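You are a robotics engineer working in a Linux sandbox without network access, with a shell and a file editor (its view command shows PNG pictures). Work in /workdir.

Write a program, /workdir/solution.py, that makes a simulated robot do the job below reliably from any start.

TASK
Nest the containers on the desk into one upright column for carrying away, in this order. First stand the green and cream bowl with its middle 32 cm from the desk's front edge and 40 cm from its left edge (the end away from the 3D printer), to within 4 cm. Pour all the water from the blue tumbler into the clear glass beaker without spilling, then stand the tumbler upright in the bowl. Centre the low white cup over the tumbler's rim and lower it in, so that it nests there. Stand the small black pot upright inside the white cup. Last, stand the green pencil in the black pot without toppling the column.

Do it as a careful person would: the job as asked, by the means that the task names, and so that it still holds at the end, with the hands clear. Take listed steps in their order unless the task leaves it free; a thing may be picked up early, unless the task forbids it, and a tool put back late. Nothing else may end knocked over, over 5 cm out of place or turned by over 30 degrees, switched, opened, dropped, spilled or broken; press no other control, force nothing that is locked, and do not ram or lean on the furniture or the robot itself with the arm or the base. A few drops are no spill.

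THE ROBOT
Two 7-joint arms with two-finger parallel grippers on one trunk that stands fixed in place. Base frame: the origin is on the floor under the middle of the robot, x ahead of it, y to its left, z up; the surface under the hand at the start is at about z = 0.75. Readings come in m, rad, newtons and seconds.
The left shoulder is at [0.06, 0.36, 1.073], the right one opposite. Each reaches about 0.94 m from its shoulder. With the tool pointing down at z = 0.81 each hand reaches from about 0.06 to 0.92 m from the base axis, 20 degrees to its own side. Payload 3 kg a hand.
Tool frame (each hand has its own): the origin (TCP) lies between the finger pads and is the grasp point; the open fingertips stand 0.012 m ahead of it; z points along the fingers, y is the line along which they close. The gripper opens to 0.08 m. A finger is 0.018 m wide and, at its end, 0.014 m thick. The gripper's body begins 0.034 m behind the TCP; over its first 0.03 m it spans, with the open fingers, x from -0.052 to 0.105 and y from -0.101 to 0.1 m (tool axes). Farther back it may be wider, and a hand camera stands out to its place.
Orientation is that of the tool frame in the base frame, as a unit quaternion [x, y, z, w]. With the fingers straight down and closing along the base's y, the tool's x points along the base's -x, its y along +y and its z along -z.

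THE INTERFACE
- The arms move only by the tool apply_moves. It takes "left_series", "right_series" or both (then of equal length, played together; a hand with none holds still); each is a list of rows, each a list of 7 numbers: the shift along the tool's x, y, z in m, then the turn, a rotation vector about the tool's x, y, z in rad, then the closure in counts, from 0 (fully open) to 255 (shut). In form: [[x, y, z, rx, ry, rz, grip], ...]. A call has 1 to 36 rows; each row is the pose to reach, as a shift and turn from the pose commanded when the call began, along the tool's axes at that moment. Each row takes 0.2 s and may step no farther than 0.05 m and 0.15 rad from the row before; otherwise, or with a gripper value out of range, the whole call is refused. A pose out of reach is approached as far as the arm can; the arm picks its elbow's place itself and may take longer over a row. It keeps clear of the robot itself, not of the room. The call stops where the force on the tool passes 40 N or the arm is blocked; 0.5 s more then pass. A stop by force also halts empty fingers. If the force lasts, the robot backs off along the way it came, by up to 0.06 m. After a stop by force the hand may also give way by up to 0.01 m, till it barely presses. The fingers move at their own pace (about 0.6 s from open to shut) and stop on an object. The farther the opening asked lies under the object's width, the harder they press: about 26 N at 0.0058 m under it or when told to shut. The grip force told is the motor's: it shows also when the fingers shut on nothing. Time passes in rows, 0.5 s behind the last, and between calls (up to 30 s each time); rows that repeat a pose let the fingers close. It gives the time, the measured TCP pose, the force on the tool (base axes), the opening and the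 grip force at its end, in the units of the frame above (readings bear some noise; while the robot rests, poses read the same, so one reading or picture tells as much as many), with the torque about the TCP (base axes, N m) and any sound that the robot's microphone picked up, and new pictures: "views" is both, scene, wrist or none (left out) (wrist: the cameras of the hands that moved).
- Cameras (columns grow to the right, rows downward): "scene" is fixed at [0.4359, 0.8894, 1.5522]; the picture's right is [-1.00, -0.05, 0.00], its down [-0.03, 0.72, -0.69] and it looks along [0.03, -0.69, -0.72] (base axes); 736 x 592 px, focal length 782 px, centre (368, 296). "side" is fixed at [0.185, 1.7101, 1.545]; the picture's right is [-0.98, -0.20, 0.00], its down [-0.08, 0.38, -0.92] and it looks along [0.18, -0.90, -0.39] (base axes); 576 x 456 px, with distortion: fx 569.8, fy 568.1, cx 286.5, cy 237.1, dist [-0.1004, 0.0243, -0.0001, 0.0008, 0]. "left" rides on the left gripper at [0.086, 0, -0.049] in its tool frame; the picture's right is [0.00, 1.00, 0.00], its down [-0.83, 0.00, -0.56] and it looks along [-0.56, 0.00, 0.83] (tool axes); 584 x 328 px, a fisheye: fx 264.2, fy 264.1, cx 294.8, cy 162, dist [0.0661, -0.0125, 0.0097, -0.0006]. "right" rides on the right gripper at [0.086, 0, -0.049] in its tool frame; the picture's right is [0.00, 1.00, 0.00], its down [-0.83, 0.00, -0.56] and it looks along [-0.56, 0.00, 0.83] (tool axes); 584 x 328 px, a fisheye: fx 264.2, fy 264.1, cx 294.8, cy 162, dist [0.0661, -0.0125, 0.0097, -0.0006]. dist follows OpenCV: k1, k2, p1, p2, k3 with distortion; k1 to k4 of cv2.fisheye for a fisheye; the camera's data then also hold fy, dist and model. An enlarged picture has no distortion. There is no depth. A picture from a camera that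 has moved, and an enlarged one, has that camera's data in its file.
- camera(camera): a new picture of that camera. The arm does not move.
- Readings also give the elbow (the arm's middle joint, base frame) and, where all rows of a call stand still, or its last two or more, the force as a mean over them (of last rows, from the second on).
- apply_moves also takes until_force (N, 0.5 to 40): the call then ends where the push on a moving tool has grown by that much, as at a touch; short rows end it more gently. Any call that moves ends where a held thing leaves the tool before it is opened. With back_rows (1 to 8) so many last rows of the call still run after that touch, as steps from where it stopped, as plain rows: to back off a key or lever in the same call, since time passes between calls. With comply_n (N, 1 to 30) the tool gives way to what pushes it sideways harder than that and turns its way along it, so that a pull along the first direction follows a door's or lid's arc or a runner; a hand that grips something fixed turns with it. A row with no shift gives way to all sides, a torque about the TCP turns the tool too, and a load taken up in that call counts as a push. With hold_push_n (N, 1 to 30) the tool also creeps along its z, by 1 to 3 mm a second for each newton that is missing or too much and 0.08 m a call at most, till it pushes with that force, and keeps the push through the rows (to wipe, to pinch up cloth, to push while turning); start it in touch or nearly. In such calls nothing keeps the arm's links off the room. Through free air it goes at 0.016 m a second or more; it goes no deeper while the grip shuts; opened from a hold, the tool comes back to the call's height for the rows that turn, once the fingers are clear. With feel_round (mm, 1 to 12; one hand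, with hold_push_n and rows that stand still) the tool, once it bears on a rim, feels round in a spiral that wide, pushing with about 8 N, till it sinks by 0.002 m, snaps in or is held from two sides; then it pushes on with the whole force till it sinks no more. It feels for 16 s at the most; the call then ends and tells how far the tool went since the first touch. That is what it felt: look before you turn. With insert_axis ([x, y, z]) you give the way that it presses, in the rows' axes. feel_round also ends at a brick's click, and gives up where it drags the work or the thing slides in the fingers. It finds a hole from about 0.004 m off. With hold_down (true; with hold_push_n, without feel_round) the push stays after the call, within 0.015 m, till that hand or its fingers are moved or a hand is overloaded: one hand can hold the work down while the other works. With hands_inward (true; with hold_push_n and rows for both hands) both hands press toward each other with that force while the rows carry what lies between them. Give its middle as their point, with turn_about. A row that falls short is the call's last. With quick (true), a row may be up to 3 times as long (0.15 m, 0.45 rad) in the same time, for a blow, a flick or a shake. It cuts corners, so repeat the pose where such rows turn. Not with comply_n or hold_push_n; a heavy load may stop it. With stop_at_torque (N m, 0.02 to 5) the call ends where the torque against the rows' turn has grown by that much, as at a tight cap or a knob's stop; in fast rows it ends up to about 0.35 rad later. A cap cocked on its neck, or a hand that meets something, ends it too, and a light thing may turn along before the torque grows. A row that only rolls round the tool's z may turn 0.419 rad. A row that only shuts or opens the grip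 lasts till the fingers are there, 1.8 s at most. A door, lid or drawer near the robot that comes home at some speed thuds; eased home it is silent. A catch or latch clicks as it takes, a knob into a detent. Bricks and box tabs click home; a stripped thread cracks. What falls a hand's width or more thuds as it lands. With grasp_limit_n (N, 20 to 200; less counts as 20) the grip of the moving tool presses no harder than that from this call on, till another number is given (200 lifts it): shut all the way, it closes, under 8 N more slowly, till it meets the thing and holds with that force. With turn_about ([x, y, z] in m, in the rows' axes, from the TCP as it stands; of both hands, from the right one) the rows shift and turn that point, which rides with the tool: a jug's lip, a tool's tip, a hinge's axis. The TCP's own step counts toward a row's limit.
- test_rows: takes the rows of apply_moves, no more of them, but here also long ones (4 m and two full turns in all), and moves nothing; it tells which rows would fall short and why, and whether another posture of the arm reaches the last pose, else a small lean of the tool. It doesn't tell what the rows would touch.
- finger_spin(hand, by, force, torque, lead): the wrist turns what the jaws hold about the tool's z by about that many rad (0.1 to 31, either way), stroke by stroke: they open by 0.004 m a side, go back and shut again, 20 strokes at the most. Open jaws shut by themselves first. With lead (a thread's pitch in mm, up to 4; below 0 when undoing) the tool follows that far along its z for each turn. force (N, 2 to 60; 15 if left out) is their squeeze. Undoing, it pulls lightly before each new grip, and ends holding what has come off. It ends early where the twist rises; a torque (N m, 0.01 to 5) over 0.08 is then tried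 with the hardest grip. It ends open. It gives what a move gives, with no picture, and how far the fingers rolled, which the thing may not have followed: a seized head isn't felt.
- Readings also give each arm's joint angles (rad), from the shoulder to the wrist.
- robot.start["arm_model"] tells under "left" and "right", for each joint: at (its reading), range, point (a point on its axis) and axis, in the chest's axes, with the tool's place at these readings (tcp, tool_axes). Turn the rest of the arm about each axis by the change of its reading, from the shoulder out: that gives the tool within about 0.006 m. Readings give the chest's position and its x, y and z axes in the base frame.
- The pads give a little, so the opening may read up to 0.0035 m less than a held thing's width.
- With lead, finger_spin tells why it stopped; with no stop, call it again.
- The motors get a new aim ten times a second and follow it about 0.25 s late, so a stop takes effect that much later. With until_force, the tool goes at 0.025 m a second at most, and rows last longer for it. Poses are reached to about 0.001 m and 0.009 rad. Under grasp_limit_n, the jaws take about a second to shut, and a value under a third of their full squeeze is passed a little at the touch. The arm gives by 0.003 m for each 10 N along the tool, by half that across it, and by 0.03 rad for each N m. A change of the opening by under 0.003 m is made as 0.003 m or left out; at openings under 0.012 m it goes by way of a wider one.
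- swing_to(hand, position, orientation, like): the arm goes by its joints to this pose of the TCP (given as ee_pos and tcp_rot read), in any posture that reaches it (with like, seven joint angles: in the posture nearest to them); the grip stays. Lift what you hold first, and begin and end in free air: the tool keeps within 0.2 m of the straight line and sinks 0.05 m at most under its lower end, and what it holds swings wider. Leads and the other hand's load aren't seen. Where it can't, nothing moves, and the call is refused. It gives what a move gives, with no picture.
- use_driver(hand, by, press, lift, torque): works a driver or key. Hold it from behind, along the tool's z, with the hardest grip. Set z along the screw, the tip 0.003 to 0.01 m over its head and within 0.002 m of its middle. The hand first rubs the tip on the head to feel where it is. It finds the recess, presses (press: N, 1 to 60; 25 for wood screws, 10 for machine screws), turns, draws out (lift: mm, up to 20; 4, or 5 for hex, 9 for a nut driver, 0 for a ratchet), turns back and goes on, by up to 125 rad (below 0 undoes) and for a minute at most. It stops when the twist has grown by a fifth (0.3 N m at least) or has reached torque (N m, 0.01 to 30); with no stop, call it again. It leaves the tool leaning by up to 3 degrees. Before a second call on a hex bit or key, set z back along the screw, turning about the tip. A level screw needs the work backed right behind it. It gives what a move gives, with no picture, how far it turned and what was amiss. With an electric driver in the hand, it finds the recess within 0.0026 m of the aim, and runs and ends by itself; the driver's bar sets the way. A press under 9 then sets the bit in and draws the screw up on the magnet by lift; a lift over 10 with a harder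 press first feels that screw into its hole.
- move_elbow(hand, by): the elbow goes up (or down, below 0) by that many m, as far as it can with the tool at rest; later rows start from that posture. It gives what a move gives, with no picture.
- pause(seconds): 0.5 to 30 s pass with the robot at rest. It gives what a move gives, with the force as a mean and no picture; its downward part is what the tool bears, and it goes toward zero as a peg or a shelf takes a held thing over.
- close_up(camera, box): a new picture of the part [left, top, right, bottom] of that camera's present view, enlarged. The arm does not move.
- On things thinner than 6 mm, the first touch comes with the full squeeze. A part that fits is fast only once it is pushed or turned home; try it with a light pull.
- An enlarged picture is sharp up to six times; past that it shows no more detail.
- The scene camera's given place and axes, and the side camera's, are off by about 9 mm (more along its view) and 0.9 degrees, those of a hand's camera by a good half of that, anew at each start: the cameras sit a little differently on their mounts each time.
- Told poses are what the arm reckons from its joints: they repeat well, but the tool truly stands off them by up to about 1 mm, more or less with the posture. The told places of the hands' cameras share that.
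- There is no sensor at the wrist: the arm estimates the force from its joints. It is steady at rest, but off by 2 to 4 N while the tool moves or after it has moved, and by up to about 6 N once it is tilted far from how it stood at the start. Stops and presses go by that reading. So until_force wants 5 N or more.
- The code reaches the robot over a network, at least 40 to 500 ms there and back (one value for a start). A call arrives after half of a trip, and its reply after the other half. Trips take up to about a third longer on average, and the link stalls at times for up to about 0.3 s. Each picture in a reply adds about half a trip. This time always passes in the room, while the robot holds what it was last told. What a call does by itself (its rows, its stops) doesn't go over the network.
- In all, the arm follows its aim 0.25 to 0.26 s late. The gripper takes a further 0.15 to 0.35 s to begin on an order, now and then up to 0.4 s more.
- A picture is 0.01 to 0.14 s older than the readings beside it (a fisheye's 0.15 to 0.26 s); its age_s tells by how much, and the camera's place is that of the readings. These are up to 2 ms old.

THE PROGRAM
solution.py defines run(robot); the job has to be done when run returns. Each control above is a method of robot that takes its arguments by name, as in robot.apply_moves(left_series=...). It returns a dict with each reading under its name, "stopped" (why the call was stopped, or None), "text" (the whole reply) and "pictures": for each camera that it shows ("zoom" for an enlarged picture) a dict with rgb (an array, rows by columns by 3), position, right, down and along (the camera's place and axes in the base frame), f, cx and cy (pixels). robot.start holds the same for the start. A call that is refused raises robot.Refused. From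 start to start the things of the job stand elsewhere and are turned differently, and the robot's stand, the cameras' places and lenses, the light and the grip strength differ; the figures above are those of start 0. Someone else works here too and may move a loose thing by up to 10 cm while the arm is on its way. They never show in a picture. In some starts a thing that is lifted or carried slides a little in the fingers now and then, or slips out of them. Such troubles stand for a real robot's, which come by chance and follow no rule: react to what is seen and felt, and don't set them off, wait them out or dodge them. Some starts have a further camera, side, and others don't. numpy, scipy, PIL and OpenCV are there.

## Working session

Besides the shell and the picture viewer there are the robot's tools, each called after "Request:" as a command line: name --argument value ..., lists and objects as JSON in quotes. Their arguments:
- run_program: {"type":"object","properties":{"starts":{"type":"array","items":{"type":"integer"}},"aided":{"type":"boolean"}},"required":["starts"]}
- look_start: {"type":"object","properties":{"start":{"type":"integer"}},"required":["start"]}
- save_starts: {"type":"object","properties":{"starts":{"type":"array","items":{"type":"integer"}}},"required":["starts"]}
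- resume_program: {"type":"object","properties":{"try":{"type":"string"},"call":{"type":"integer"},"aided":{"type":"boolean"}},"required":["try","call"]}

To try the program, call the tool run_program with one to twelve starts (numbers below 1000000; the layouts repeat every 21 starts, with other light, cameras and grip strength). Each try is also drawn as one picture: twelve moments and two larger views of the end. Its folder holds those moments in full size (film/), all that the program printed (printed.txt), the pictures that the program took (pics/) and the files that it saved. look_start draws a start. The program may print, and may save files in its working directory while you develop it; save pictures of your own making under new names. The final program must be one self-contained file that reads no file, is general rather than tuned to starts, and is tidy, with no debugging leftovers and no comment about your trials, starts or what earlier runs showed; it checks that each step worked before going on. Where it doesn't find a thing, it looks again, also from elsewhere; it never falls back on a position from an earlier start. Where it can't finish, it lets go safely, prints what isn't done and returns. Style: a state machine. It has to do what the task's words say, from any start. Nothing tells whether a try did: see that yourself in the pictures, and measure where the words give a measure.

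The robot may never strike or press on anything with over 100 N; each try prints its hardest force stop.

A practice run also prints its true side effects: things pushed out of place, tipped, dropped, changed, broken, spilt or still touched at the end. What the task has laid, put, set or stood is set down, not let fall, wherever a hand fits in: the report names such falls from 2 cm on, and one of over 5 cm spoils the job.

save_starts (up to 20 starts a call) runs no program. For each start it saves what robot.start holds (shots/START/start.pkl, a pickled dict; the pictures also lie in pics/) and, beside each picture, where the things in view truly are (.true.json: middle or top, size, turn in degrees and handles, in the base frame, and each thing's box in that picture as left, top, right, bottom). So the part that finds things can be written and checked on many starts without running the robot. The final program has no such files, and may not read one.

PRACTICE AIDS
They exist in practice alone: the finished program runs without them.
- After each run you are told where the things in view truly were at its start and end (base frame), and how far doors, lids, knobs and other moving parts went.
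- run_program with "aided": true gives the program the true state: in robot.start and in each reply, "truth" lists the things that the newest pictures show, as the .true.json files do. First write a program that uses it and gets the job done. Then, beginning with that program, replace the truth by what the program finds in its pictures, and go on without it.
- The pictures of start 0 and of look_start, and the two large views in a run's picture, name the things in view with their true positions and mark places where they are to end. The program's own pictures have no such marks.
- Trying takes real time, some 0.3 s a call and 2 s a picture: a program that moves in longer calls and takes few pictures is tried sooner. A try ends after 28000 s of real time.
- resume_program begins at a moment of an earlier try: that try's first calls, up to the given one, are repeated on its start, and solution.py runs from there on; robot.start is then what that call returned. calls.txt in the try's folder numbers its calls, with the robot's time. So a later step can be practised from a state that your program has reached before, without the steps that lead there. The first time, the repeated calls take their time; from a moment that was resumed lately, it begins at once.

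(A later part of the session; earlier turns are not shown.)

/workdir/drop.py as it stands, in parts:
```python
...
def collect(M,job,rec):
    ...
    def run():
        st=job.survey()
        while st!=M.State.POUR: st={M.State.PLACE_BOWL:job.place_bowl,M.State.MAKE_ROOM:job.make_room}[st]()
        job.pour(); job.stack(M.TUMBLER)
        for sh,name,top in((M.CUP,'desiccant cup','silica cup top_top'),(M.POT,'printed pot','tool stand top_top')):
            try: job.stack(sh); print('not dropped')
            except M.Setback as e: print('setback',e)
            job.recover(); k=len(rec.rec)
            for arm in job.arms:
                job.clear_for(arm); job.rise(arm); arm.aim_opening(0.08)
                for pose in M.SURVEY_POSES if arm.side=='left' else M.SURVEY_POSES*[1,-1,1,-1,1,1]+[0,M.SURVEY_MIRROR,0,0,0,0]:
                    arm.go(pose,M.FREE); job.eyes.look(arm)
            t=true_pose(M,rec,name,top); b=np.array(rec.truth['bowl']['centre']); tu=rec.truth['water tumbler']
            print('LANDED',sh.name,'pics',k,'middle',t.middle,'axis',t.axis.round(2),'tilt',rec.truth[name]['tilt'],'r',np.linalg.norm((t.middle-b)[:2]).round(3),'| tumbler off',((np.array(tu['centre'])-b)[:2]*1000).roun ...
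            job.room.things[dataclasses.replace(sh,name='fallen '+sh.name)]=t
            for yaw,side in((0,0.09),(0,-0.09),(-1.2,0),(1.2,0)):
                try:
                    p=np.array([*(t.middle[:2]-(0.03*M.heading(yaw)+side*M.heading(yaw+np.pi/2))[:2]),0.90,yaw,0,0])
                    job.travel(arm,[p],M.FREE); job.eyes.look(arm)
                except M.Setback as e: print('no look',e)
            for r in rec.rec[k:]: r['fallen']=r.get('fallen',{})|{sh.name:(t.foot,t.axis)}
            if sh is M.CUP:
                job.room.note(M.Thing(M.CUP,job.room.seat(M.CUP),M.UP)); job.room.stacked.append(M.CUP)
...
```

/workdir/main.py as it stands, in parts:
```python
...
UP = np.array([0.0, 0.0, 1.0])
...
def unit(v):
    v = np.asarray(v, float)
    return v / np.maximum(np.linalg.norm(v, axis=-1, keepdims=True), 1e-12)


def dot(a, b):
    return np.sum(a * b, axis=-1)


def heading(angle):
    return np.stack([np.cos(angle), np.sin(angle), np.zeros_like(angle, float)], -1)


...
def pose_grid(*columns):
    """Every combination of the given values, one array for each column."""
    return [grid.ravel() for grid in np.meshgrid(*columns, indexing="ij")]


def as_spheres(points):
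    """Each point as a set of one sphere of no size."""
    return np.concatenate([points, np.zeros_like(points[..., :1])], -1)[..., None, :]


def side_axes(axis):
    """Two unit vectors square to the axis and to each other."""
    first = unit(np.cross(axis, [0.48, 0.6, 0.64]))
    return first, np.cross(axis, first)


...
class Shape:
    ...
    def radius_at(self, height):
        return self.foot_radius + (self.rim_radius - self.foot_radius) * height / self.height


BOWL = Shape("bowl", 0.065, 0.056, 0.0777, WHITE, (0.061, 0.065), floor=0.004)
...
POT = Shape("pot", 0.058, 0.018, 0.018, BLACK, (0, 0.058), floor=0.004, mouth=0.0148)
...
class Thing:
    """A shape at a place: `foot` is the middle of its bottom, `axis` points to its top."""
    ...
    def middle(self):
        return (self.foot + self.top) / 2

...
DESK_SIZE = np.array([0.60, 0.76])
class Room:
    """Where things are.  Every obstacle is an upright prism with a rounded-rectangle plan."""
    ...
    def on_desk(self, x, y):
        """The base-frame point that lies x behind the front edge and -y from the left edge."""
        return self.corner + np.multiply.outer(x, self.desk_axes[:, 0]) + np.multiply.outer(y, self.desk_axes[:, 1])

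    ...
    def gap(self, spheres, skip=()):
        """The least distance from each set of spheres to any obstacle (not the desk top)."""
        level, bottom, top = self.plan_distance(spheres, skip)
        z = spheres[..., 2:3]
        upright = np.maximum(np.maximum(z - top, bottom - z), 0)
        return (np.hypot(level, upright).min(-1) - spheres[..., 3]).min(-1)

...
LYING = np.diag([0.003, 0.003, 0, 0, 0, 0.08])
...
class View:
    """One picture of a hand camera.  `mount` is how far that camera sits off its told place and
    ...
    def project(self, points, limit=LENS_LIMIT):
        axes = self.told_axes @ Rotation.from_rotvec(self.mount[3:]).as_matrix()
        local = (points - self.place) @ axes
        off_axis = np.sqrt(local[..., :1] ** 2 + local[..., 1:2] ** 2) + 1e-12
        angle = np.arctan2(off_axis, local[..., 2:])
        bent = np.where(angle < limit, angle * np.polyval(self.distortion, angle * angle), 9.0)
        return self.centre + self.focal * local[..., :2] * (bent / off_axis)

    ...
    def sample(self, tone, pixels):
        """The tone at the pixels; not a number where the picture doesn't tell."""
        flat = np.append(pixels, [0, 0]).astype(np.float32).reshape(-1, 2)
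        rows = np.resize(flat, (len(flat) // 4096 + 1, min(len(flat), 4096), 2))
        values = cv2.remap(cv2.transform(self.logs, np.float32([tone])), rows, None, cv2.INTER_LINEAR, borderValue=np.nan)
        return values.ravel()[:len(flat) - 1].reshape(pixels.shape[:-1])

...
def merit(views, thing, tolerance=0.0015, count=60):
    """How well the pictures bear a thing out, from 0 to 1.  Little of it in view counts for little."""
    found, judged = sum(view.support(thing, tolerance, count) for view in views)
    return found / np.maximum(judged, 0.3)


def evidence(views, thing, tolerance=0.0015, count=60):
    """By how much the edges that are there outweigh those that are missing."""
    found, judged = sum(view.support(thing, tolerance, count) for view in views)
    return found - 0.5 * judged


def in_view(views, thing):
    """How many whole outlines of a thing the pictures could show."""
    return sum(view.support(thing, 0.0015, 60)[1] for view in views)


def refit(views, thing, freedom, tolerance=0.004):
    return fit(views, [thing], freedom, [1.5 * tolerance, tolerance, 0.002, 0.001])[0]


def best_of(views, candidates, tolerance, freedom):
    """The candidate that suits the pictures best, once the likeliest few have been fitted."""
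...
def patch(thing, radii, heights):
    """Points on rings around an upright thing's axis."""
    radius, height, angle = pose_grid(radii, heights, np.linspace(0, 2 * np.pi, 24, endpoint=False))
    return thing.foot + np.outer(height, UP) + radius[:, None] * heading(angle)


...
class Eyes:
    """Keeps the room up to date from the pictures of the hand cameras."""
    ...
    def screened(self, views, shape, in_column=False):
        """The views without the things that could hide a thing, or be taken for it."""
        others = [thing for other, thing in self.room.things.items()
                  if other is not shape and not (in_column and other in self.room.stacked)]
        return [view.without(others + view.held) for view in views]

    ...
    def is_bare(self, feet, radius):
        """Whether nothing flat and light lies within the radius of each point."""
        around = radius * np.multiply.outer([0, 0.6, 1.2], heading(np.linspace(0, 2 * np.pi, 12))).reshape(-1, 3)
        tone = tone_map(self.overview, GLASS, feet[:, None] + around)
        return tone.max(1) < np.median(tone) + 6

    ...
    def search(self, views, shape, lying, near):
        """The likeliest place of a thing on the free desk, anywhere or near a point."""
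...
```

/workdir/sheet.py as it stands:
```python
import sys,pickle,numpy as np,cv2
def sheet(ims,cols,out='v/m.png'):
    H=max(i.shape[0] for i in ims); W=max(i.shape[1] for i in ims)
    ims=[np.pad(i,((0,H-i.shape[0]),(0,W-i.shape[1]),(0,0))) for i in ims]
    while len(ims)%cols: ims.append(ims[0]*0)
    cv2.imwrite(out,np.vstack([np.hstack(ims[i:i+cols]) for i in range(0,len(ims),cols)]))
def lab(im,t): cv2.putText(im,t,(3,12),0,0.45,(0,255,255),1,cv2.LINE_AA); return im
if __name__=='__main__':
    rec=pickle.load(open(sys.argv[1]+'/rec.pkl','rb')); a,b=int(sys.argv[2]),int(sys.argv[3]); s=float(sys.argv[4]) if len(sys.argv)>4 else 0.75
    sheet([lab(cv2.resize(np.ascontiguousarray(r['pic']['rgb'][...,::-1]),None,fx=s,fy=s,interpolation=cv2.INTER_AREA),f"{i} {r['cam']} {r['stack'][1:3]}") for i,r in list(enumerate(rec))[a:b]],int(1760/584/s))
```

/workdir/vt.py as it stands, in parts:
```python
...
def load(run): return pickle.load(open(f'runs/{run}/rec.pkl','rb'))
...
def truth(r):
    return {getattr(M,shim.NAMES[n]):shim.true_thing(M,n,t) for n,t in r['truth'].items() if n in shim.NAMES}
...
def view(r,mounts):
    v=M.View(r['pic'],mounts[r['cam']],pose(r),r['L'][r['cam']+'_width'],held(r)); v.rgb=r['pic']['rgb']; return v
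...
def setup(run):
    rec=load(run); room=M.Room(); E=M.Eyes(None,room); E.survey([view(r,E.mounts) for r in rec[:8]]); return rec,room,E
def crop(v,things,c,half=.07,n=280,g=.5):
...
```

```bash
cd /workdir && for d in runs/016*; do echo $d; grep -h "DROP\|LANDED\|no look\|not dropped\|^setback" $d/log.txt | grep -v "let fall" | cut -c1-170; done; tail -22 runs/016_start32/log.txt | cut -c1-200
```

```text
runs/016_start17
      DROP cup r 0.061 foot z 0.119
LANDED cup pics 27 middle [ 0.541 -0.004  0.773] axis [0. 0. 1.] tilt 0 r 0.149 | tumbler off [1. 0.] tilt 0
      DROP pot r 0.094 foot z 0.087
LANDED pot pics 45 middle [0.559 0.098 0.769] axis [0. 0. 1.] tilt 90 r 0.126 | tumbler off [2. 0.] tilt 0
runs/016_start18
      DROP cup r 0.115 foot z 0.084
LANDED cup pics 33 middle [0.597 0.059 0.773] axis [0. 0. 1.] tilt 0 r 0.122 | tumbler off [-2.  0.] tilt 0
      DROP pot r 0.08 foot z 0.105
LANDED pot pics 49 middle [ 0.611 -0.005  0.768] axis [0. 0. 1.] tilt 93 r 0.118 | tumbler off [-2.  0.] tilt 0
runs/016_start26
      DROP cup r 0.093 foot z 0.098
LANDED cup pics 27 middle [0.524 0.018 0.773] axis [0. 0. 1.] tilt 0 r 0.115 | tumbler off [-1. -2.] tilt 0
      DROP pot r 0.063 foot z 0.118
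LANDED pot pics 43 middle [0.589 0.074 0.84 ] axis [0. 0. 1.] tilt 20 r 0.053 | tumbler off [ 3. -4.] tilt 0
runs/016_start27
      DROP cup r 0.085 foot z 0.114
LANDED cup pics 27 middle [ 0.706 -0.058  0.78 ] axis [0. 0. 1.] tilt 84 r 0.105 | tumbler off [ 1. -1.] tilt 0
      DROP pot r 0.125 foot z 0.061
LANDED pot pics 43 middle [0.59  0.026 0.779] axis [0. 0. 1.] tilt 0 r 0.126 | tumbler off [ 1. -1.] tilt 0
runs/016_start28
      DROP cup r 0.062 foot z 0.119
LANDED cup pics 27 middle [ 0.611 -0.007  0.843] axis [0. 0. 1.] tilt 68 r 0.06 | tumbler off [3. 1.] tilt 0
setback the left arm stopped: stopped in row 5 (left hand): the held thing left the tool; the commanded pose is now the measured one
LANDED pot pics 42 middle [ 0.479 -0.29   0.779] axis [0. 0. 1.] tilt 0 r 0.348 | tumbler off [3. 1.] tilt 0
runs/016_start30
      DROP cup r 0.116 foot z 0.084
LANDED cup pics 29 middle [0.602 0.039 0.773] axis [0. 0. 1.] tilt 0 r 0.138 | tumbler off [0. 0.] tilt 0
      DROP pot r 0.081 foot z 0.105
LANDED pot pics 45 middle [0.516 0.09  0.768] axis [0. 0. 1.] tilt 93 r 0.208 | tumbler off [0. 0.] tilt 0
runs/016_start31
      DROP cup r 0.105 foot z 0.085
LANDED cup pics 27 middle [ 0.551 -0.027  0.773] axis [0. 0. 1.] tilt 0 r 0.115 | tumbler off [-1.  2.] tilt 0
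      DROP pot r 0.08 foot z 0.107
LANDED pot pics 43 middle [ 0.504 -0.01   0.769] axis [0. 0. 1.] tilt 91 r 0.14 | tumbler off [-1.  2.] tilt 0
runs/016_start32
runs/016_start34
      DROP cup r 0.064 foot z 0.119
LANDED cup pics 27 middle [0.567 0.014 0.839] axis [0. 0. 1.] tilt 3 r 0.067 | tumbler off [-1.  0.] tilt 0
      DROP pot r 0.105 foot z 0.084
LANDED pot pics 43 middle [ 0.615 -0.05   0.779] axis [0. 0. 1.] tilt 0 r 0.103 | tumbler off [-1.  0.] tilt 0
runs/016_start35
      DROP cup r 0.045 foot z 0.119
LANDED cup pics 27 middle [ 0.712 -0.059  0.844] axis [0. 0. 1.] tilt 64 r 0.063 | tumbler off [-1. -1.] tilt 0
      DROP pot r 0.088 foot z 0.114
LANDED pot pics 43 middle [ 0.695 -0.112  0.768] axis [0. 0. 1.] tilt 93 r 0.118 | tumbler off [-1. -1.] tilt 0
      ** MOVED lab beaker [0.513, 0.292, 0.797] -> [0.521, 0.303, 0.797] tilt 0
    #53 t=120.8 tip<pour l n=13 p=[0.493, 0.202, 0.858] w=0.0 ypr=[-79.0, -4.0, 14.0] q=[-0.2, 0.4, 0.7, 2.2, -0.7, 1.1, -0.3] heldErr=[8.0, 13.0, 35.0] tilt=2
Traceback (most recent call last):
  File "/workdir/shim.py", line 87, in run
    job.run()
    ~~~~~~~^^
  File "/workdir/drop.py", line 36, in run
    job.pour(); job.stack(M.TUMBLER)
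    ~~~~~~~~^^
  File "/workdir/main.py", line 1301, in pour
    self.tip(arm, pouring_paths(arm.held, self.room.things[BEAKER], YAWS, SWERVES[swerve])[yaw])
    ~~~~~~~~^^^^^^^^^^^^^^^^^^^^^^^^^^^^^^^^^^^^^^^^^^^^^^^^^^^^^^^^^^^^^^^^^^^^^^^^^^^^^^^^^^^^
  File "/workdir/main.py", line 1470, in tip
    arm.go(path[:DRY_POSES], POURING)
    ~~~~~~^^^^^^^^^^^^^^^^^^^^^^^^^^^
  File "/workdir/drop.py", line 25, in new_go
    go(*a,**k)
    ~~^^^^^^^^
  File "/workdir/main.py", line 479, in go
    raise Setback(f"the {self.side} arm stopped: {stop}")
main.Setback: the left arm stopped: stopped in row 21 (left hand): the held thing left the tool; the commanded pose is now the measured one
real 169 cpu 21
```

```bash
cd /workdir
sed -i "s/'silica cup top_top'/'silica cup_top'/; s/'tool stand top_top'/'tool stand_top'/" drop.py
cat > fall.py <<'E'
from vt import *
def T(sh,m,f):
    m=np.array(m); ax=M.unit(m-f) if f else M.UP; return M.Thing(sh,m-ax*sh.height/2,ax)
P,C=M.POT,M.CUP
CASES=[('016_start30',45,T(P,(0.516,0.09,0.768),(0.541,0.088,0.769))),('016_start31',43,T(P,(0.504,-0.01,0.769),(0.52,0.009,0.769))),
('016_start35',43,T(P,(0.695,-0.112,0.768),(0.71,-0.092,0.769))),('016_start17',45,T(P,(0.559,0.098,0.769),(0.583,0.089,0.769))),
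('016_start18',49,T(P,(0.611,-0.005,0.768),(0.616,0.019,0.769))),('014_start22',39,T(P,(0.68,0.117,0.768),(0.656,0.108,0.768))),
('016_start26',43,T(P,(0.589,0.074,0.84),(0.582,0.078,0.816))),
('016_start27',27,T(C,(0.706,-0.058,0.78),(0.691,-0.047,0.778))),('016_start28',27,T(C,(0.611,-0.007,0.843),(0.629,-0.006,0.837))),
('016_start34',27,T(C,(0.567,0.014,0.839),(0.566,0.013,0.82))),('016_start35',27,T(C,(0.712,-0.059,0.844),(0.714,-0.042,0.836))),
('016_start34',43,T(P,(0.615,-0.05,0.779),None)),('016_start27',43,T(P,(0.59,0.026,0.779),None)),
('016_start26',27,T(C,(0.524,0.018,0.773),None)),('016_start31',27,T(C,(0.551,-0.027,0.773),None))]
import os
def mounts(run):
    f=f'runs/{run}/mounts.pkl'
    if not os.path.exists(f):
        rec,room,E=setup(run); pickle.dump((E.mounts,room.corner,room.desk_axes,{s.name:(t.foot,t.axis) for s,t in room.things.items()}),open(f,'wb'))
    return pickle.load(open(f,'rb'))
def case(i):
    run,k,t=CASES[i]; rec=load(run); m,corner,axes,first=mounts(run); room=M.Room(); room.corner,room.desk_axes=corner,axes
    E=M.Eyes(None,room); E.mounts=m
    far=[view(r,m) for r in rec[k:k+8]]; near=[view(r,m) for r in rec[k+8:k+12]] if run[:3]=='016' else []
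    tr=truth(rec[k+7]); room.things={s:x for s,x in tr.items() if s is not t.shape}; room.stacked=[M.BOWL,M.TUMBLER]
    if M.BOTTLE not in room.things: room.things[M.BOTTLE]=M.Thing(M.BOTTLE,*first['spray bottle'])
    for r2,k2,t2 in CASES:
        if r2==run and k2<k: room.things[t2.shape]=t2
    return room,E,far,near,t
E
cat > t22.py <<'E'
from fall import *
ims=[]
for i in range(5):
    room,E,far,near,t=case(i)
    for v in near:
        c=t.middle; u=v.project(c[None])[0]; n=210; s=n/(2*.05*264/np.linalg.norm(c-v.place)); A=np.float32([[s,0,n/2-s*u[0]],[0,s,n/2-s*u[1]]])
        im=cv2.warpAffine(v.rgb[...,::-1].astype(np.float32),A,(n,n),flags=cv2.INTER_CUBIC); im=np.clip(im*120/np.median(im),0,255).astype(np.uint8)
        ims.append(lab(im,f"{i} {np.dot(M.unit(v.place-c),t.axis):.2f}"))
sheet(ims,8)
E
python3 t22.py
```

```text
(no output)
```

View /workdir/v/m.png

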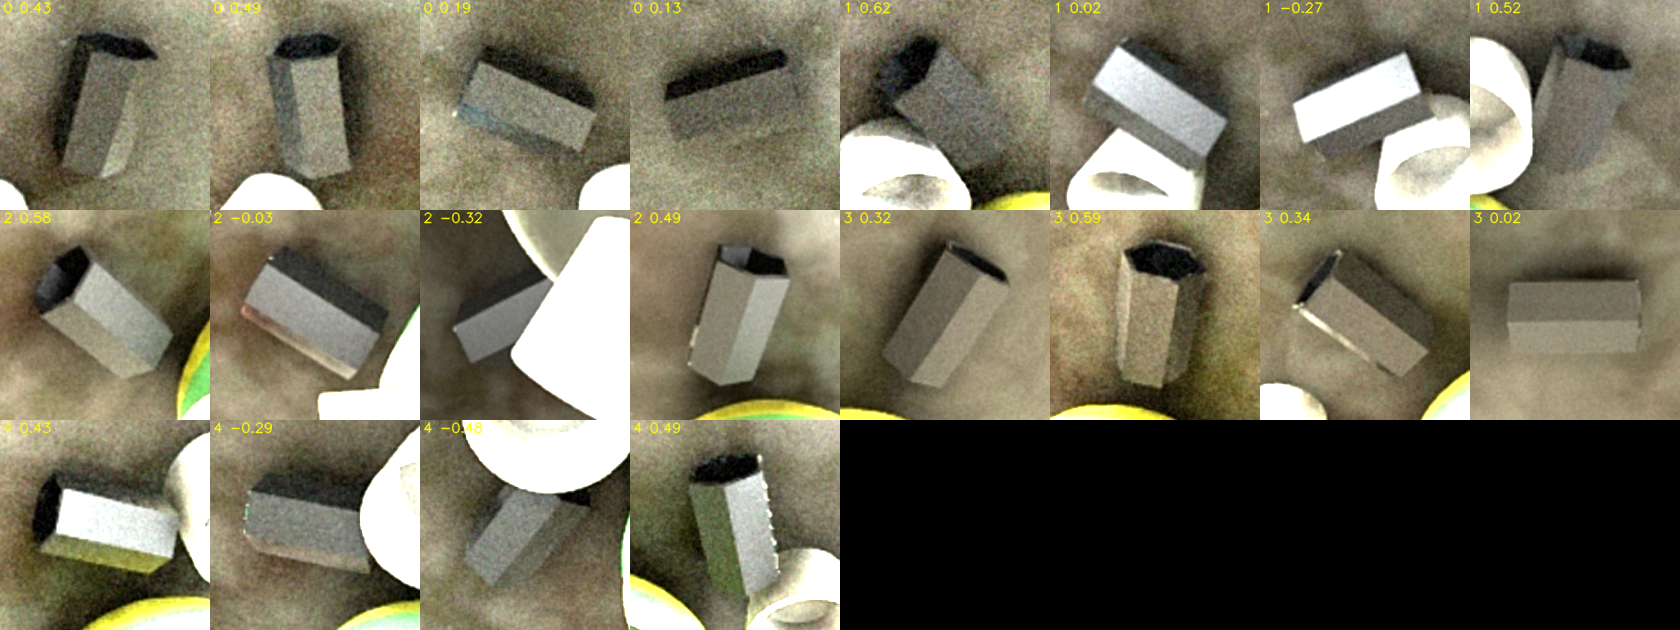

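```bash
cd /workdir && cat > t23.py <<'E'
from fall import *
import warnings; warnings.simplefilter('ignore')
for i in range(6):
    room,E,far,near,t=case(i); o={1:[],-1:[]}
    for v in E.screened(far+near,M.POT):
        a,b=M.side_axes(t.axis); an=np.linspace(0,6.28,12,endpoint=False)[:,None]; disc=np.concatenate([r*(np.cos(an)*a+np.sin(an)*b) for r in(.004,.008,.011)])
        desk=np.nanmedian(v.sample(M.BLACK,v.project(M.patch(M.Thing(M.POT,t.middle*[1,1,0]+[0,0,.75],M.UP),[.045,.06],[0]))))
        for s,e in((1,t.top),(-1,t.foot)):
            c=s*np.dot(M.unit(v.place-e),t.axis); x=v.sample(M.BLACK,v.project(e+disc))
            if c>.15 and np.isfinite(x).mean()>.5: o[s].append(f"{c:.1f}:{np.nanquantile(x,.7)-desk:.1f}")
    print(i,'mouth',' '.join(o[1]),'| foot',' '.join(o[-1]))
ims=[]
for i in (6,7,8,9,10):
    room,E,far,near,t=case(i)
    for v in [far[0],far[3],far[4],far[6]]+near:
        c=t.middle; u=v.project(c[None])[0]; n=200; s=n/(2*.075*264/np.linalg.norm(c-v.place)); A=np.float32([[s,0,n/2-s*u[0]],[0,s,n/2-s*u[1]]])
        ims.append(cv2.warpAffine(np.ascontiguousarray(v.rgb[...,::-1]),A,(n,n),flags=cv2.INTER_CUBIC))
    ims+=[ims[0]*0]*(-len(ims)%8)
sheet(ims,8)
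E
python3 t23.py
```

```text
0 mouth 0.2:2.4 0.3:8.2 0.4:7.0 | foot 0.2:6.9
1 mouth 0.2:4.1 0.5:8.7 0.4:9.4 | foot 0.3:7.3 0.4:9.0
2 mouth 0.2:-0.4 0.5:8.1 0.4:10.3 | foot 
3 mouth 0.4:6.2 0.3:4.5 0.2:8.9 0.5:7.7 0.2:5.9 | foot 
4 mouth 0.2:1.8 0.3:9.3 0.4:9.2 | foot 
5 mouth  | foot 0.4:3.5 0.2:2.5 0.5:5.0 0.4:4.9 0.3:3.6
```

View /workdir/v/m.png

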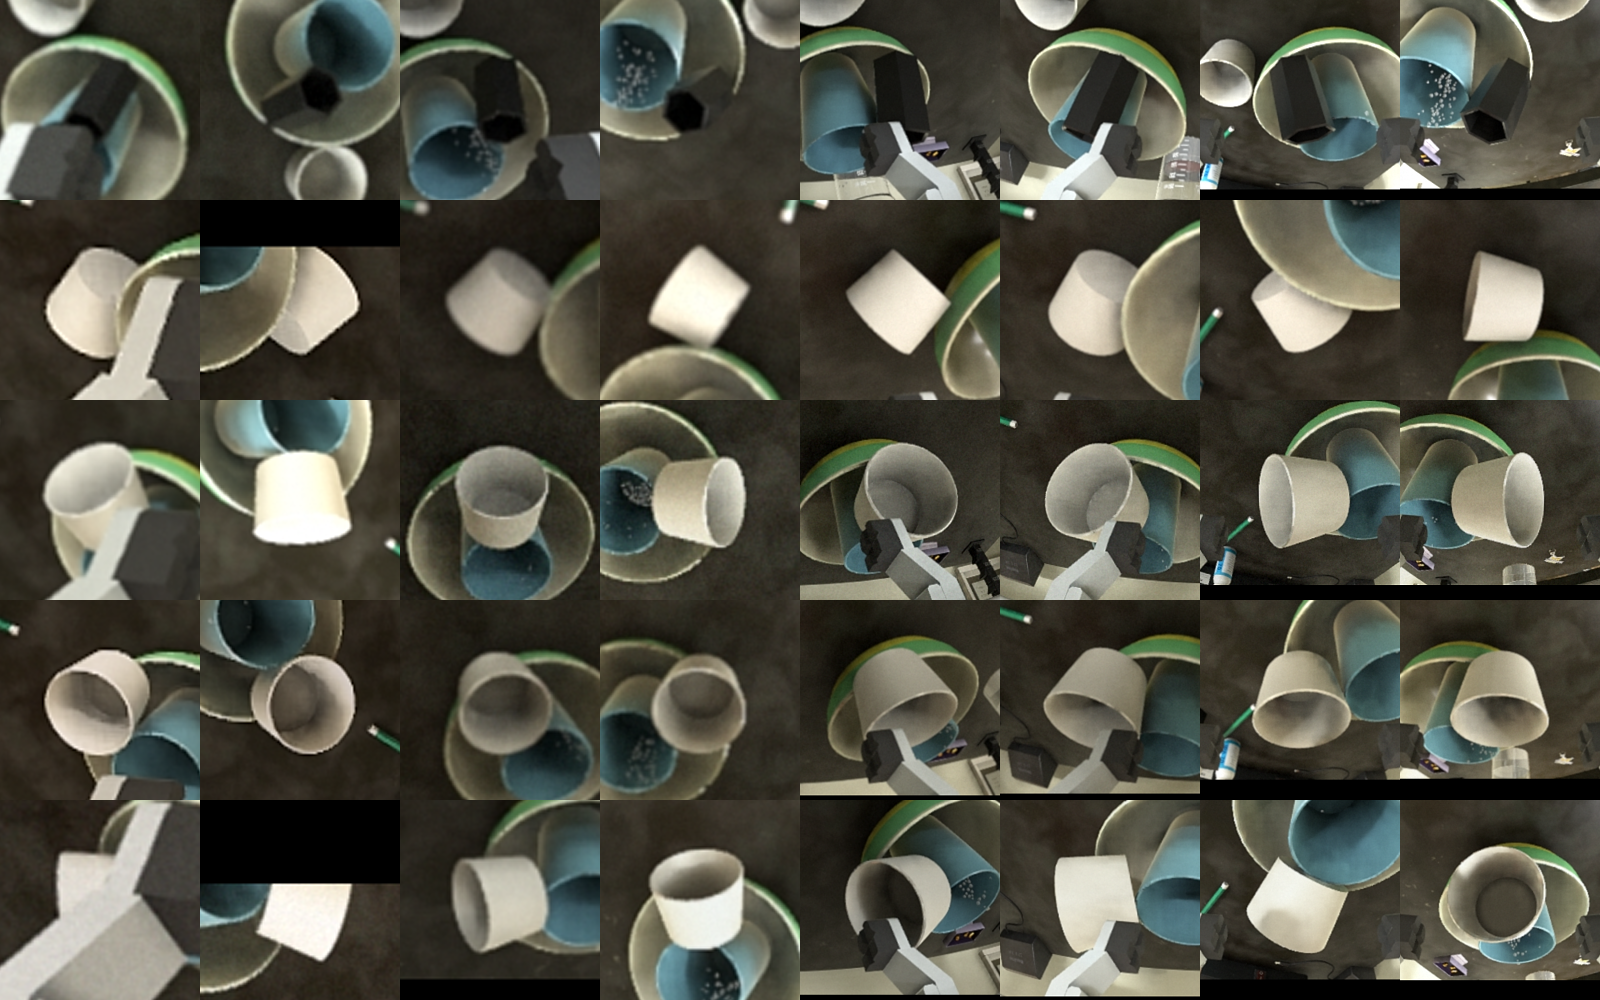

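```bash
cd /workdir && python3 - <<'E'
from vt import *
rec=load('015_start26'); print(rec[0]['truth']['water tumbler']); print(rec[-1]['truth']['water tumbler']); print(rec[-1]['truth']['lab beaker'])
E
cat > t24.py <<'E'
from fall import *
import time,sys,warnings; warnings.simplefilter('ignore')
from main import *
LP=replace(POT,name='lying pot',mouth=0.0,tone=(2.2,2.2,2.2))
def creases(thing,eye,count):
    shape=thing.shape; foot,axis=thing.foot[...,None,:],thing.axis[...,None,:]
    level=np.cross(UP,axis); up=np.cross(axis,level)
    def around(a): return np.cos(a)[:,None]*level+np.sin(a)[:,None]*up
    n=max(round(count/15),1); face,part=pose_grid(np.arange(6)*np.pi/3,(np.arange(2*n)+.5)/(2*n))
    R=0.0192; corner=foot+R*around(face); nxt=foot+R*around(face+np.pi/3)
    front=lambda a: dot(eye-corner,around(a))>0
    long=corner+shape.height*part[:,None]*axis
    rim=(corner+part[:,None]*(nxt-corner))[...,::2,:]+(nxt-corner)[...,::2,:]/(4*n)
    h=dot(eye-foot,axis); f=front(face+np.pi/6)
    pts=np.concatenate([long,rim,rim+shape.height*axis],-2)
    tan=np.concatenate([axis+0*long,(nxt-corner)[...,::2,:],(nxt-corner)[...,::2,:]],-2)
    shows=np.concatenate([f|front(face-np.pi/6),(f|(h<0))[...,::2],(f|(h>shape.height))[...,::2]],-1)
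    return pts,unit(np.cross(pts-eye,tan)),shows
_o=M.outline
M.outline=lambda t,e,c:(creases if t.shape is LP else _o)(t,e,c)
_e=M.View.edges
def edges(s,tone,*a):
    d,x,y=_e(s,tone,*a); return (abs(d) if tone is LP.tone else d),x,y
M.View.edges=edges
def lying(E,views,shape,key):
    sp=0.004; room=E.room
    grid=room.on_desk(*np.meshgrid(np.arange(0.01,DESK_SIZE[0],sp),-np.arange(0.01,DESK_SIZE[1],sp)))
    free=room.gap(as_spheres(grid),[key])>shape.foot_radius-0.012
    if shape is LP:
        E.overview=views; free&=E.is_bare(grid.reshape(-1,3),0.02).reshape(free.shape)
    mid=grid+(0.0185 if shape is LP else shape.radius_at(shape.height/2))*UP
    g=[np.tanh(np.hypot(*np.gradient(v.sample(shape.tone,v.project(mid))))) for v in views]
    relief=ndimage.uniform_filter(np.ma.masked_invalid(g).mean(0).filled(0),int(2.5*shape.rim_radius/sp))
    index,yaw=pose_grid(np.argsort(relief[free])[-300:],np.linspace(0,2*np.pi,30))
    axes=unit(heading(yaw)+(shape.rim_radius-shape.foot_radius)/shape.height*UP)
    return best_of(views,Thing(shape,mid[free][index]-shape.height/2*axes,axes),0.003,LYING)
FREE6=np.diag([.004,.004,.004,.08,.08,.08])
def perched(E,views,shape):
    b=E.room.things[BOWL]
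    phi,r,z,tilt=pose_grid(np.radians(np.arange(0,360,7.5)),np.arange(.04,.076,.007),np.arange(.06,.105,.007),np.radians(np.arange(-30,91,15)))
    axes=np.sin(tilt)[:,None]*heading(phi)+np.outer(np.cos(tilt),UP)
    return best_of(views,Thing(shape,b.foot+r[:,None]*heading(phi)+np.outer(z,UP)-shape.height/2*axes,axes),0.005,FREE6)
def show(n,vs,x,t): 
    return f"{n} m{merit(vs,x):.2f} e{evidence(vs,x):.2f} d{np.linalg.norm(x.middle-t.middle)*1000:.0f} a{np.degrees(np.arccos(min(1,x.axis@t.axis))):.0f}"
if __name__=='__main__':
  for i in map(int,sys.argv[1:]):
    room,E,far,near,t=case(i); sh=t.shape; t0=time.time()
    sc=E.screened(far,sh); sc2=E.screened(far,sh,True)
    st=E.search(sc,sh,False,None); ly=lying(E,sc,LP if sh is POT else sh,sh); pe=perched(E,sc2,sh)
    print(i,sh.name,f"z{t.middle[2]:.2f} up{t.axis[2]:.1f} |",show('stand',sc,st,t),'|',show('lie',sc,ly,t),'|',show('perch',sc2,pe,t),f"| {time.time()-t0:.0f}s")
E
python3 t24.py 0 1 2 3 4 5 6 & python3 t24.py 7 8 9 10 11 12 13 14 > v/o2; wait; cat v/o2
```

```text
{'name': 'water tumbler', 'centre': [0.577, 0.214, 0.798], 'size': [0.072, 0.07, 0.095], 'yaw': 13.0, 'tilt': 0, 'foot_top_z': [0.75, 0.845]}
{'name': 'water tumbler', 'centre': [0.628, 0.051, 0.802], 'size': [0.072, 0.07, 0.095], 'yaw': -16.0, 'tilt': 0, 'foot_top_z': [0.754, 0.849]}
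{'name': 'lab beaker', 'centre': [0.784, 0.106, 0.797], 'size': [0.075, 0.071, 0.095], 'yaw': -78.0, 'tilt': 0, 'foot_top_z': [0.75, 0.845]}
0 pot z0.77 up-0.0 | stand m0.56 e0.37 d352 a92 | lie m0.79 e0.84 d555 a130 | perch m0.59 e0.46 d192 a112 | 22s
1 pot z0.77 up0.0 | stand m0.60 e0.43 d305 a90 | lie m0.72 e0.88 d527 a4 | perch m0.54 e0.35 d138 a93 | 20s
2 pot z0.77 up-0.0 | stand m0.65 e0.40 d497 a92 | lie m0.77 e0.71 d501 a142 | perch m0.60 e0.51 d120 a121 | 23s
3 pot z0.77 up0.0 | stand m0.60 e0.32 d437 a90 | lie m0.72 e0.71 d445 a65 | perch m0.53 e0.25 d115 a117 | 20s
4 pot z0.77 up-0.0 | stand m0.55 e0.32 d312 a92 | lie m0.80 e1.55 d10 a177 | perch m0.59 e0.53 d93 a112 | 21s
5 pot z0.77 up0.0 | stand m0.63 e0.48 d301 a90 | lie m0.75 e1.00 d314 a27 | perch m0.56 e0.30 d88 a80 | 22s
6 pot z0.84 up0.9 | stand m0.60 e0.39 d401 a19 | lie m0.72 e0.88 d413 a95 | perch m0.91 e3.06 d3 a2 | 14s
7 cup z0.78 up0.1 | stand m0.88 e1.65 d8 a84 | lie m0.45 e-0.16 d568 a141 | perch m0.55 e0.33 d100 a122 | 15s
8 cup z0.84 up0.3 | stand m0.56 e0.37 d258 a72 | lie m0.50 e-0.00 d514 a86 | perch m0.97 e3.54 d1 a5 | 14s
9 cup z0.84 up1.0 | stand m0.43 e-0.38 d250 a4 | lie m0.46 e-0.11 d549 a82 | perch m0.98 e3.73 d1 a1 | 14s
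10 cup z0.84 up0.4 | stand m0.54 e0.03 d448 a65 | lie m0.44 e-0.16 d519 a19 | perch m1.00 e2.53 d4 a7 | 15s
11 pot z0.78 up1.0 | stand m0.77 e1.25 d1 a0 | lie m0.73 e1.01 d495 a90 | perch m0.54 e0.33 d149 a42 | 22s
12 pot z0.78 up1.0 | stand m0.81 e2.52 d2 a0 | lie m0.62 e0.78 d23 a90 | perch m0.56 e0.35 d120 a44 | 21s
13 cup z0.77 up1.0 | stand m1.00 e3.54 d1 a0 | lie m0.83 e2.45 d8 a84 | perch m0.53 e0.20 d96 a87 | 14s
14 cup z0.77 up1.0 | stand m1.00 e3.11 d1 a0 | lie m0.78 e1.79 d8 a84 | perch m0.55 e0.41 d150 a90 | 16s
```

```bash
cd /workdir && cat > t25.py <<'E'
from t24 import *
ims=[]
for i in range(6):
    room,E,far,near,t=case(i); sc=E.screened(far,POT); sn=E.screened(near,POT)
    x=Thing(LP,t.middle*[1,1,0]+[0,0,.7685]-.029*unit(t.axis*[1,1,0]),unit(t.axis*[1,1,0])); f=refit(sc,x,LYING)
    print(i,show('true',sc,x,t),show('fit',sc,f,t),'iv %.1f'%in_view(sc,f),[ (show('',[v],refit([v],f,LYING),t)) for v in sn])
    vs=[v for v in sc if in_view([v],f)>.5][:4]+sn
    ims+=[crop(v,[f],t.middle,.05,210) for v in vs]; ims+=[ims[0]*0]*(-len(ims)%8)
sheet(ims,8)
E
python3 t25.py
```

```text
0 true m0.63 e1.03 d0 a2 fit m0.64 e1.10 d2 a2 iv 8.0 [' m0.70 e0.20 d2 a4', ' m0.69 e0.18 d2 a2', ' m0.73 e0.23 d1 a2', ' m0.60 e0.10 d2 a3']
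1 true m0.73 e1.28 d1 a0 fit m0.74 e1.31 d2 a1 iv 5.5 [' m0.67 e0.12 d1 a1', ' m0.93 e0.30 d5 a0', ' m0.72 e0.15 d2 a2', ' m0.63 e0.11 d1 a2']
2 true m0.72 e0.99 d0 a2 fit m0.73 e1.02 d4 a2 iv 4.3 [' m0.70 e0.20 d3 a3', ' m0.67 e0.17 d2 a2', ' m0.56 e0.02 d6 a2', ' m0.65 e0.14 d2 a3']
3 true m0.71 e1.65 d1 a0 fit m0.70 e1.62 d1 a1 iv 8.0 [' m0.90 e0.40 d2 a1', ' m0.90 e0.38 d3 a1', ' m0.90 e0.40 d3 a0', ' m0.80 e0.30 d2 a0']
4 true m0.65 e0.84 d0 a2 fit m0.67 e0.95 d2 a2 iv 5.5 [' m0.77 e0.24 d2 a3', ' m0.60 e0.06 d3 a8', ' m0.52 e0.02 d2 a4', ' m0.69 e0.16 d2 a3']
5 true m0.62 e0.90 d0 a0 fit m0.62 e0.84 d1 a1 iv 7.3 []
```

View /workdir/v/m.png

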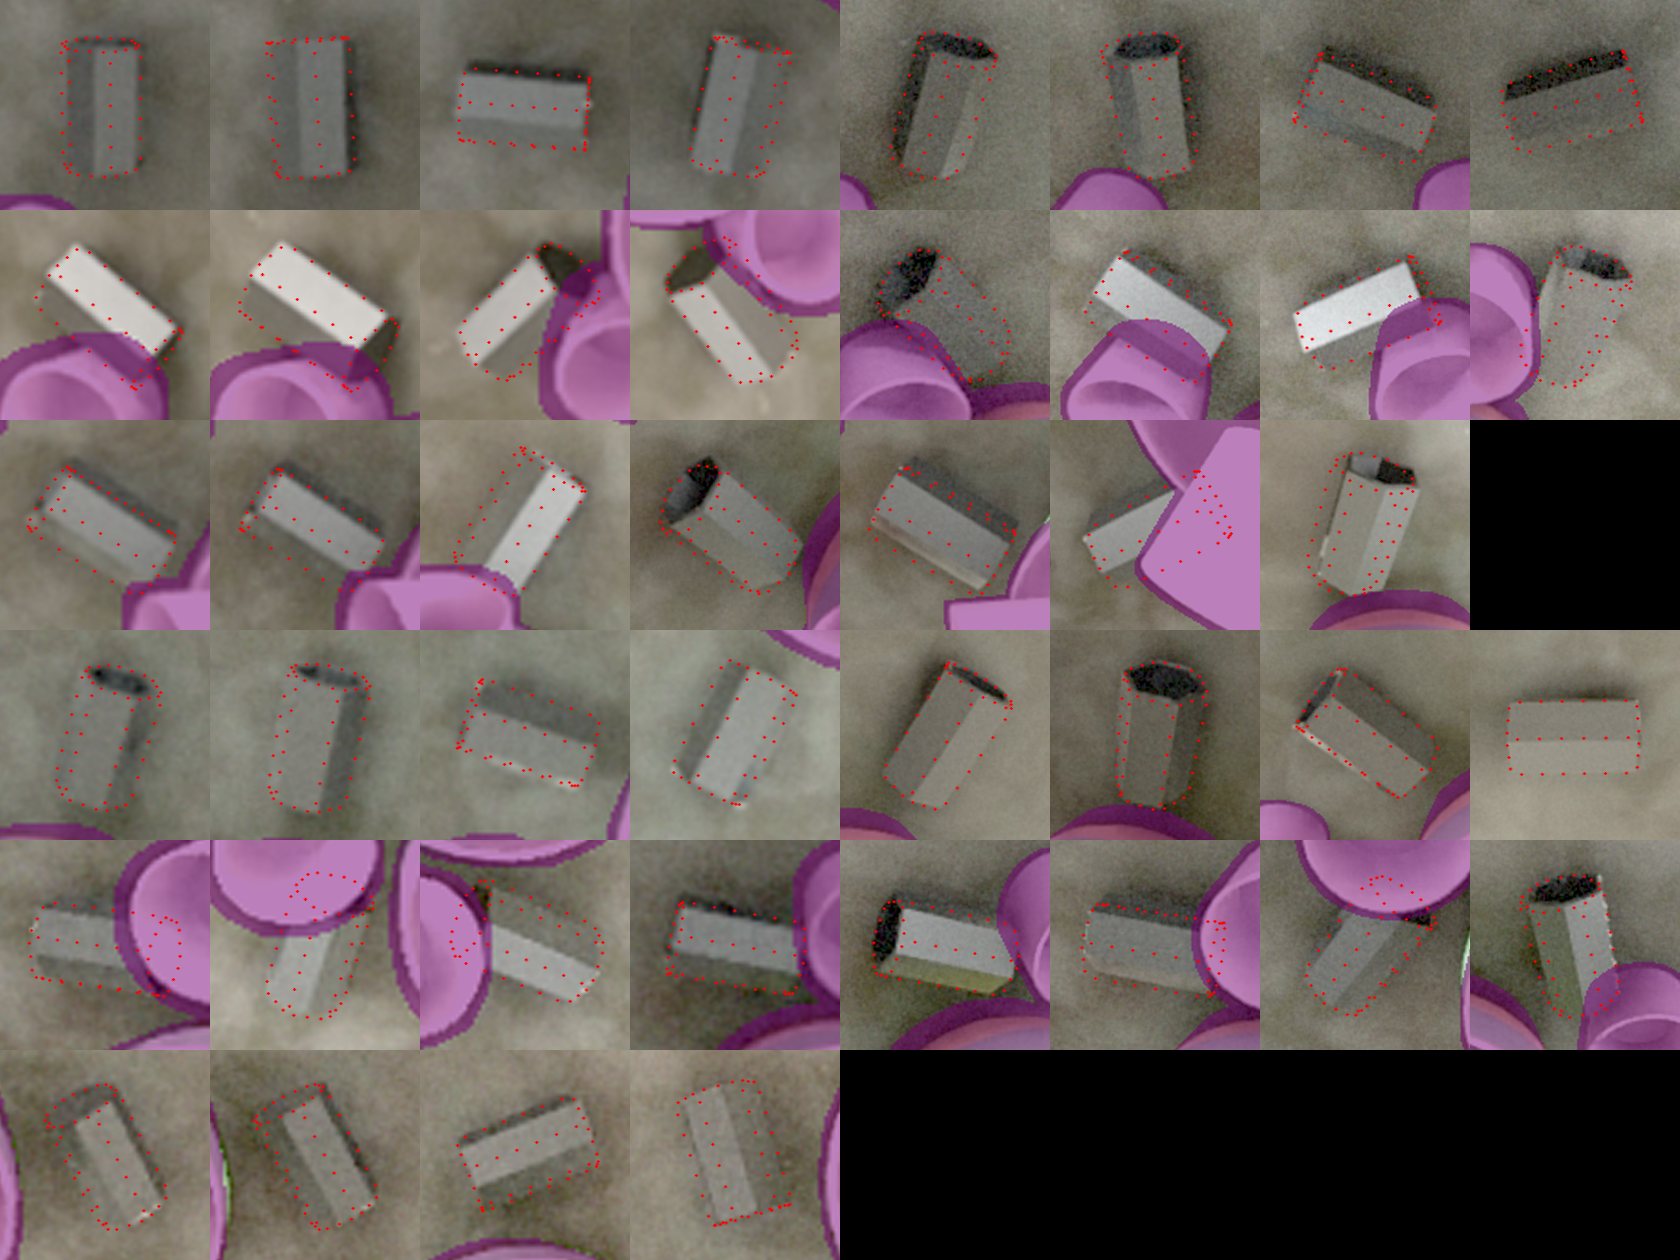

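```bash
cd /workdir && cat > t26.py <<'E'
from t24 import *
ims=[]
for i,j in ((0,1),(0,2),(2,3),(3,1),(3,3),(4,0)):
    room,E,far,near,t=case(i); v=near[j]
    x=Thing(LP,t.middle*[1,1,0]+[0,0,.7685]-.029*unit(t.axis*[1,1,0]),unit(t.axis*[1,1,0]))
    ims.append(crop(v,[x],t.middle,.04,420))
sheet(ims,3)
E
python3 t26.py
```

```text
(no output)
```

View /workdir/v/m.png

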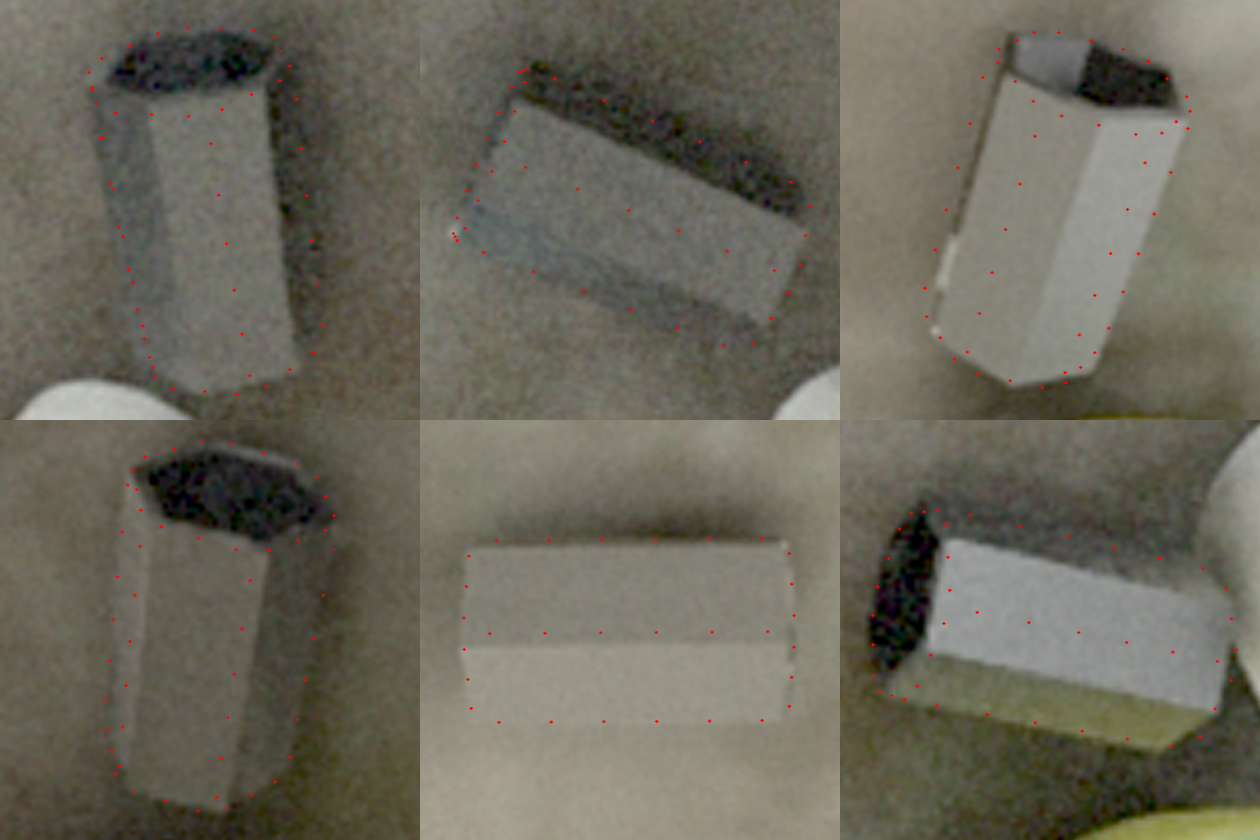

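```bash
cd /workdir && cat > t27.py <<'E'
from t24 import *
M.outline=_o=__import__('t24')._o
def lying2(E,views,shape,key,near,mode):
    sp=0.004; room=E.room
    grid=room.on_desk(*np.meshgrid(np.arange(0.01,DESK_SIZE[0],sp),-np.arange(0.01,DESK_SIZE[1],sp)))
    free=(room.gap(as_spheres(grid),[key])>shape.foot_radius-0.012)&(np.linalg.norm((grid-near)[...,:2],axis=-1)<0.2)
    if shape is LP:
        E.overview=views; free[free]=E.is_bare(grid[free],0.03)
    mid=grid+shape.radius_at(shape.height/2)*UP
    if mode==0:
        g=[np.tanh(np.hypot(*np.gradient(v.sample(shape.tone,v.project(mid))))) for v in views]
        relief=ndimage.uniform_filter(np.ma.masked_invalid(g).mean(0).filled(0),int(2.5*shape.rim_radius/sp))
        pick=np.argsort(relief[free])[-300:]
    else:
        pick=np.flatnonzero(((np.indices(free.shape)%2).sum(0)==0)[free])
    index,yaw=pose_grid(pick,np.linspace(0,2*np.pi,30,endpoint=False)[:15 if shape is LP else 30])
    axes=unit(heading(yaw)+(shape.rim_radius-shape.foot_radius)/shape.height*UP)
    return best_of(views,Thing(shape,mid[free][index]-shape.height/2*axes,axes),0.005,LYING)
if __name__=='__main__':
  for i in map(int,sys.argv[1:]):
    room,E,far,near,t=case(i); sh=t.shape; t0=time.time(); b=room.things[BOWL].foot; lost=b+0.08*unit((t.middle-b)*[1,1,0])
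    sc=E.screened(far,sh); S=LP if sh is POT else sh; o=''
    for mode in (0,1):
        ly=lying2(E,sc,S,sh,lost,mode); o+=show('lie',sc,ly,t)+f" {time.time()-t0:.0f}s | "
    print(i,sh.name,f"z{t.middle[2]:.2f} up{t.axis[2]:.1f} |",show('true',sc,refit(sc,replace(t,shape=S),LYING),t),'|',o,[show('',[v],refit([v],ly,LYING),t) for v in E.screened(near,sh)][:3] if i<5 else '')
E
python3 t27.py 0 1 2 3 4 5 & python3 t27.py 6 7 8 11 12 13 > v/o2; wait; cat v/o2
```

```text
0 pot z0.77 up-0.0 | true m0.76 e2.06 d2 a0 | lie m0.75 e2.03 d2 a4 2s | lie m0.75 e2.03 d2 a4 10s |  [' m0.85 e0.35 d2 a4', ' m0.83 e0.29 d3 a6', ' m0.74 e0.24 d1 a3']
1 pot z0.77 up0.0 | true m0.78 e1.57 d2 a1 | lie m0.78 e1.60 d2 a179 1s | lie m0.79 e1.60 d2 a180 8s |  [' m0.71 e0.16 d2 a179', ' m0.80 e0.21 d1 a176', ' m0.84 e0.25 d3 a179']
2 pot z0.77 up-0.0 | true m0.85 e1.61 d3 a1 | lie m0.85 e1.62 d1 a177 2s | lie m0.85 e1.62 d1 a177 7s |  [' m0.92 e0.42 d2 a178', ' m0.92 e0.42 d1 a177', ' m0.70 e0.09 d1 a178']
3 pot z0.77 up0.0 | true m0.68 e1.43 d1 a2 | lie m0.68 e1.43 d2 a1 1s | lie m0.68 e1.43 d2 a1 9s |  [' m0.85 e0.35 d2 a1', ' m0.91 e0.36 d2 a3', ' m0.84 e0.34 d1 a0']
4 pot z0.77 up-0.0 | true m0.85 e1.96 d2 a0 | lie m0.86 e1.97 d2 a177 1s | lie m0.86 e1.97 d2 a177 9s |  [' m0.94 e0.35 d0 a177', ' m0.85 e0.23 d3 a177', ' m0.66 e0.11 d2 a178']
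5 pot z0.77 up0.0 | true m0.75 e1.81 d1 a1 | lie m0.76 e1.81 d0 a0 1s | lie m0.76 e1.82 d0 a1 7s |  
6 pot z0.84 up0.9 | true m0.00 e0.00 d0 a0 | lie m0.36 e-0.19 d109 a107 1s | lie m0.35 e-0.16 d108 a74 10s |  
7 cup z0.78 up0.1 | true m1.00 e2.17 d2 a1 | lie m1.00 e2.20 d2 a1 3s | lie m1.00 e2.20 d2 a1 18s |  
8 cup z0.84 up0.3 | true m1.00 e1.15 d1 a1 | lie m0.21 e-1.86 d231 a73 3s | lie m0.03 e-0.66 d164 a114 20s |  
11 pot z0.78 up1.0 | true m0.82 e1.47 d3 a0 | lie m0.78 e0.76 d19 a90 1s | lie m0.78 e0.76 d19 a90 7s |  
12 pot z0.78 up1.0 | true m0.84 e2.74 d1 a0 | lie m0.63 e0.81 d22 a90 1s | lie m0.60 e0.68 d19 a90 7s |  
13 cup z0.77 up1.0 | true m1.00 e3.54 d1 a0 | lie m0.81 e2.34 d8 a84 2s | lie m0.84 e2.40 d8 a84 13s |  
```

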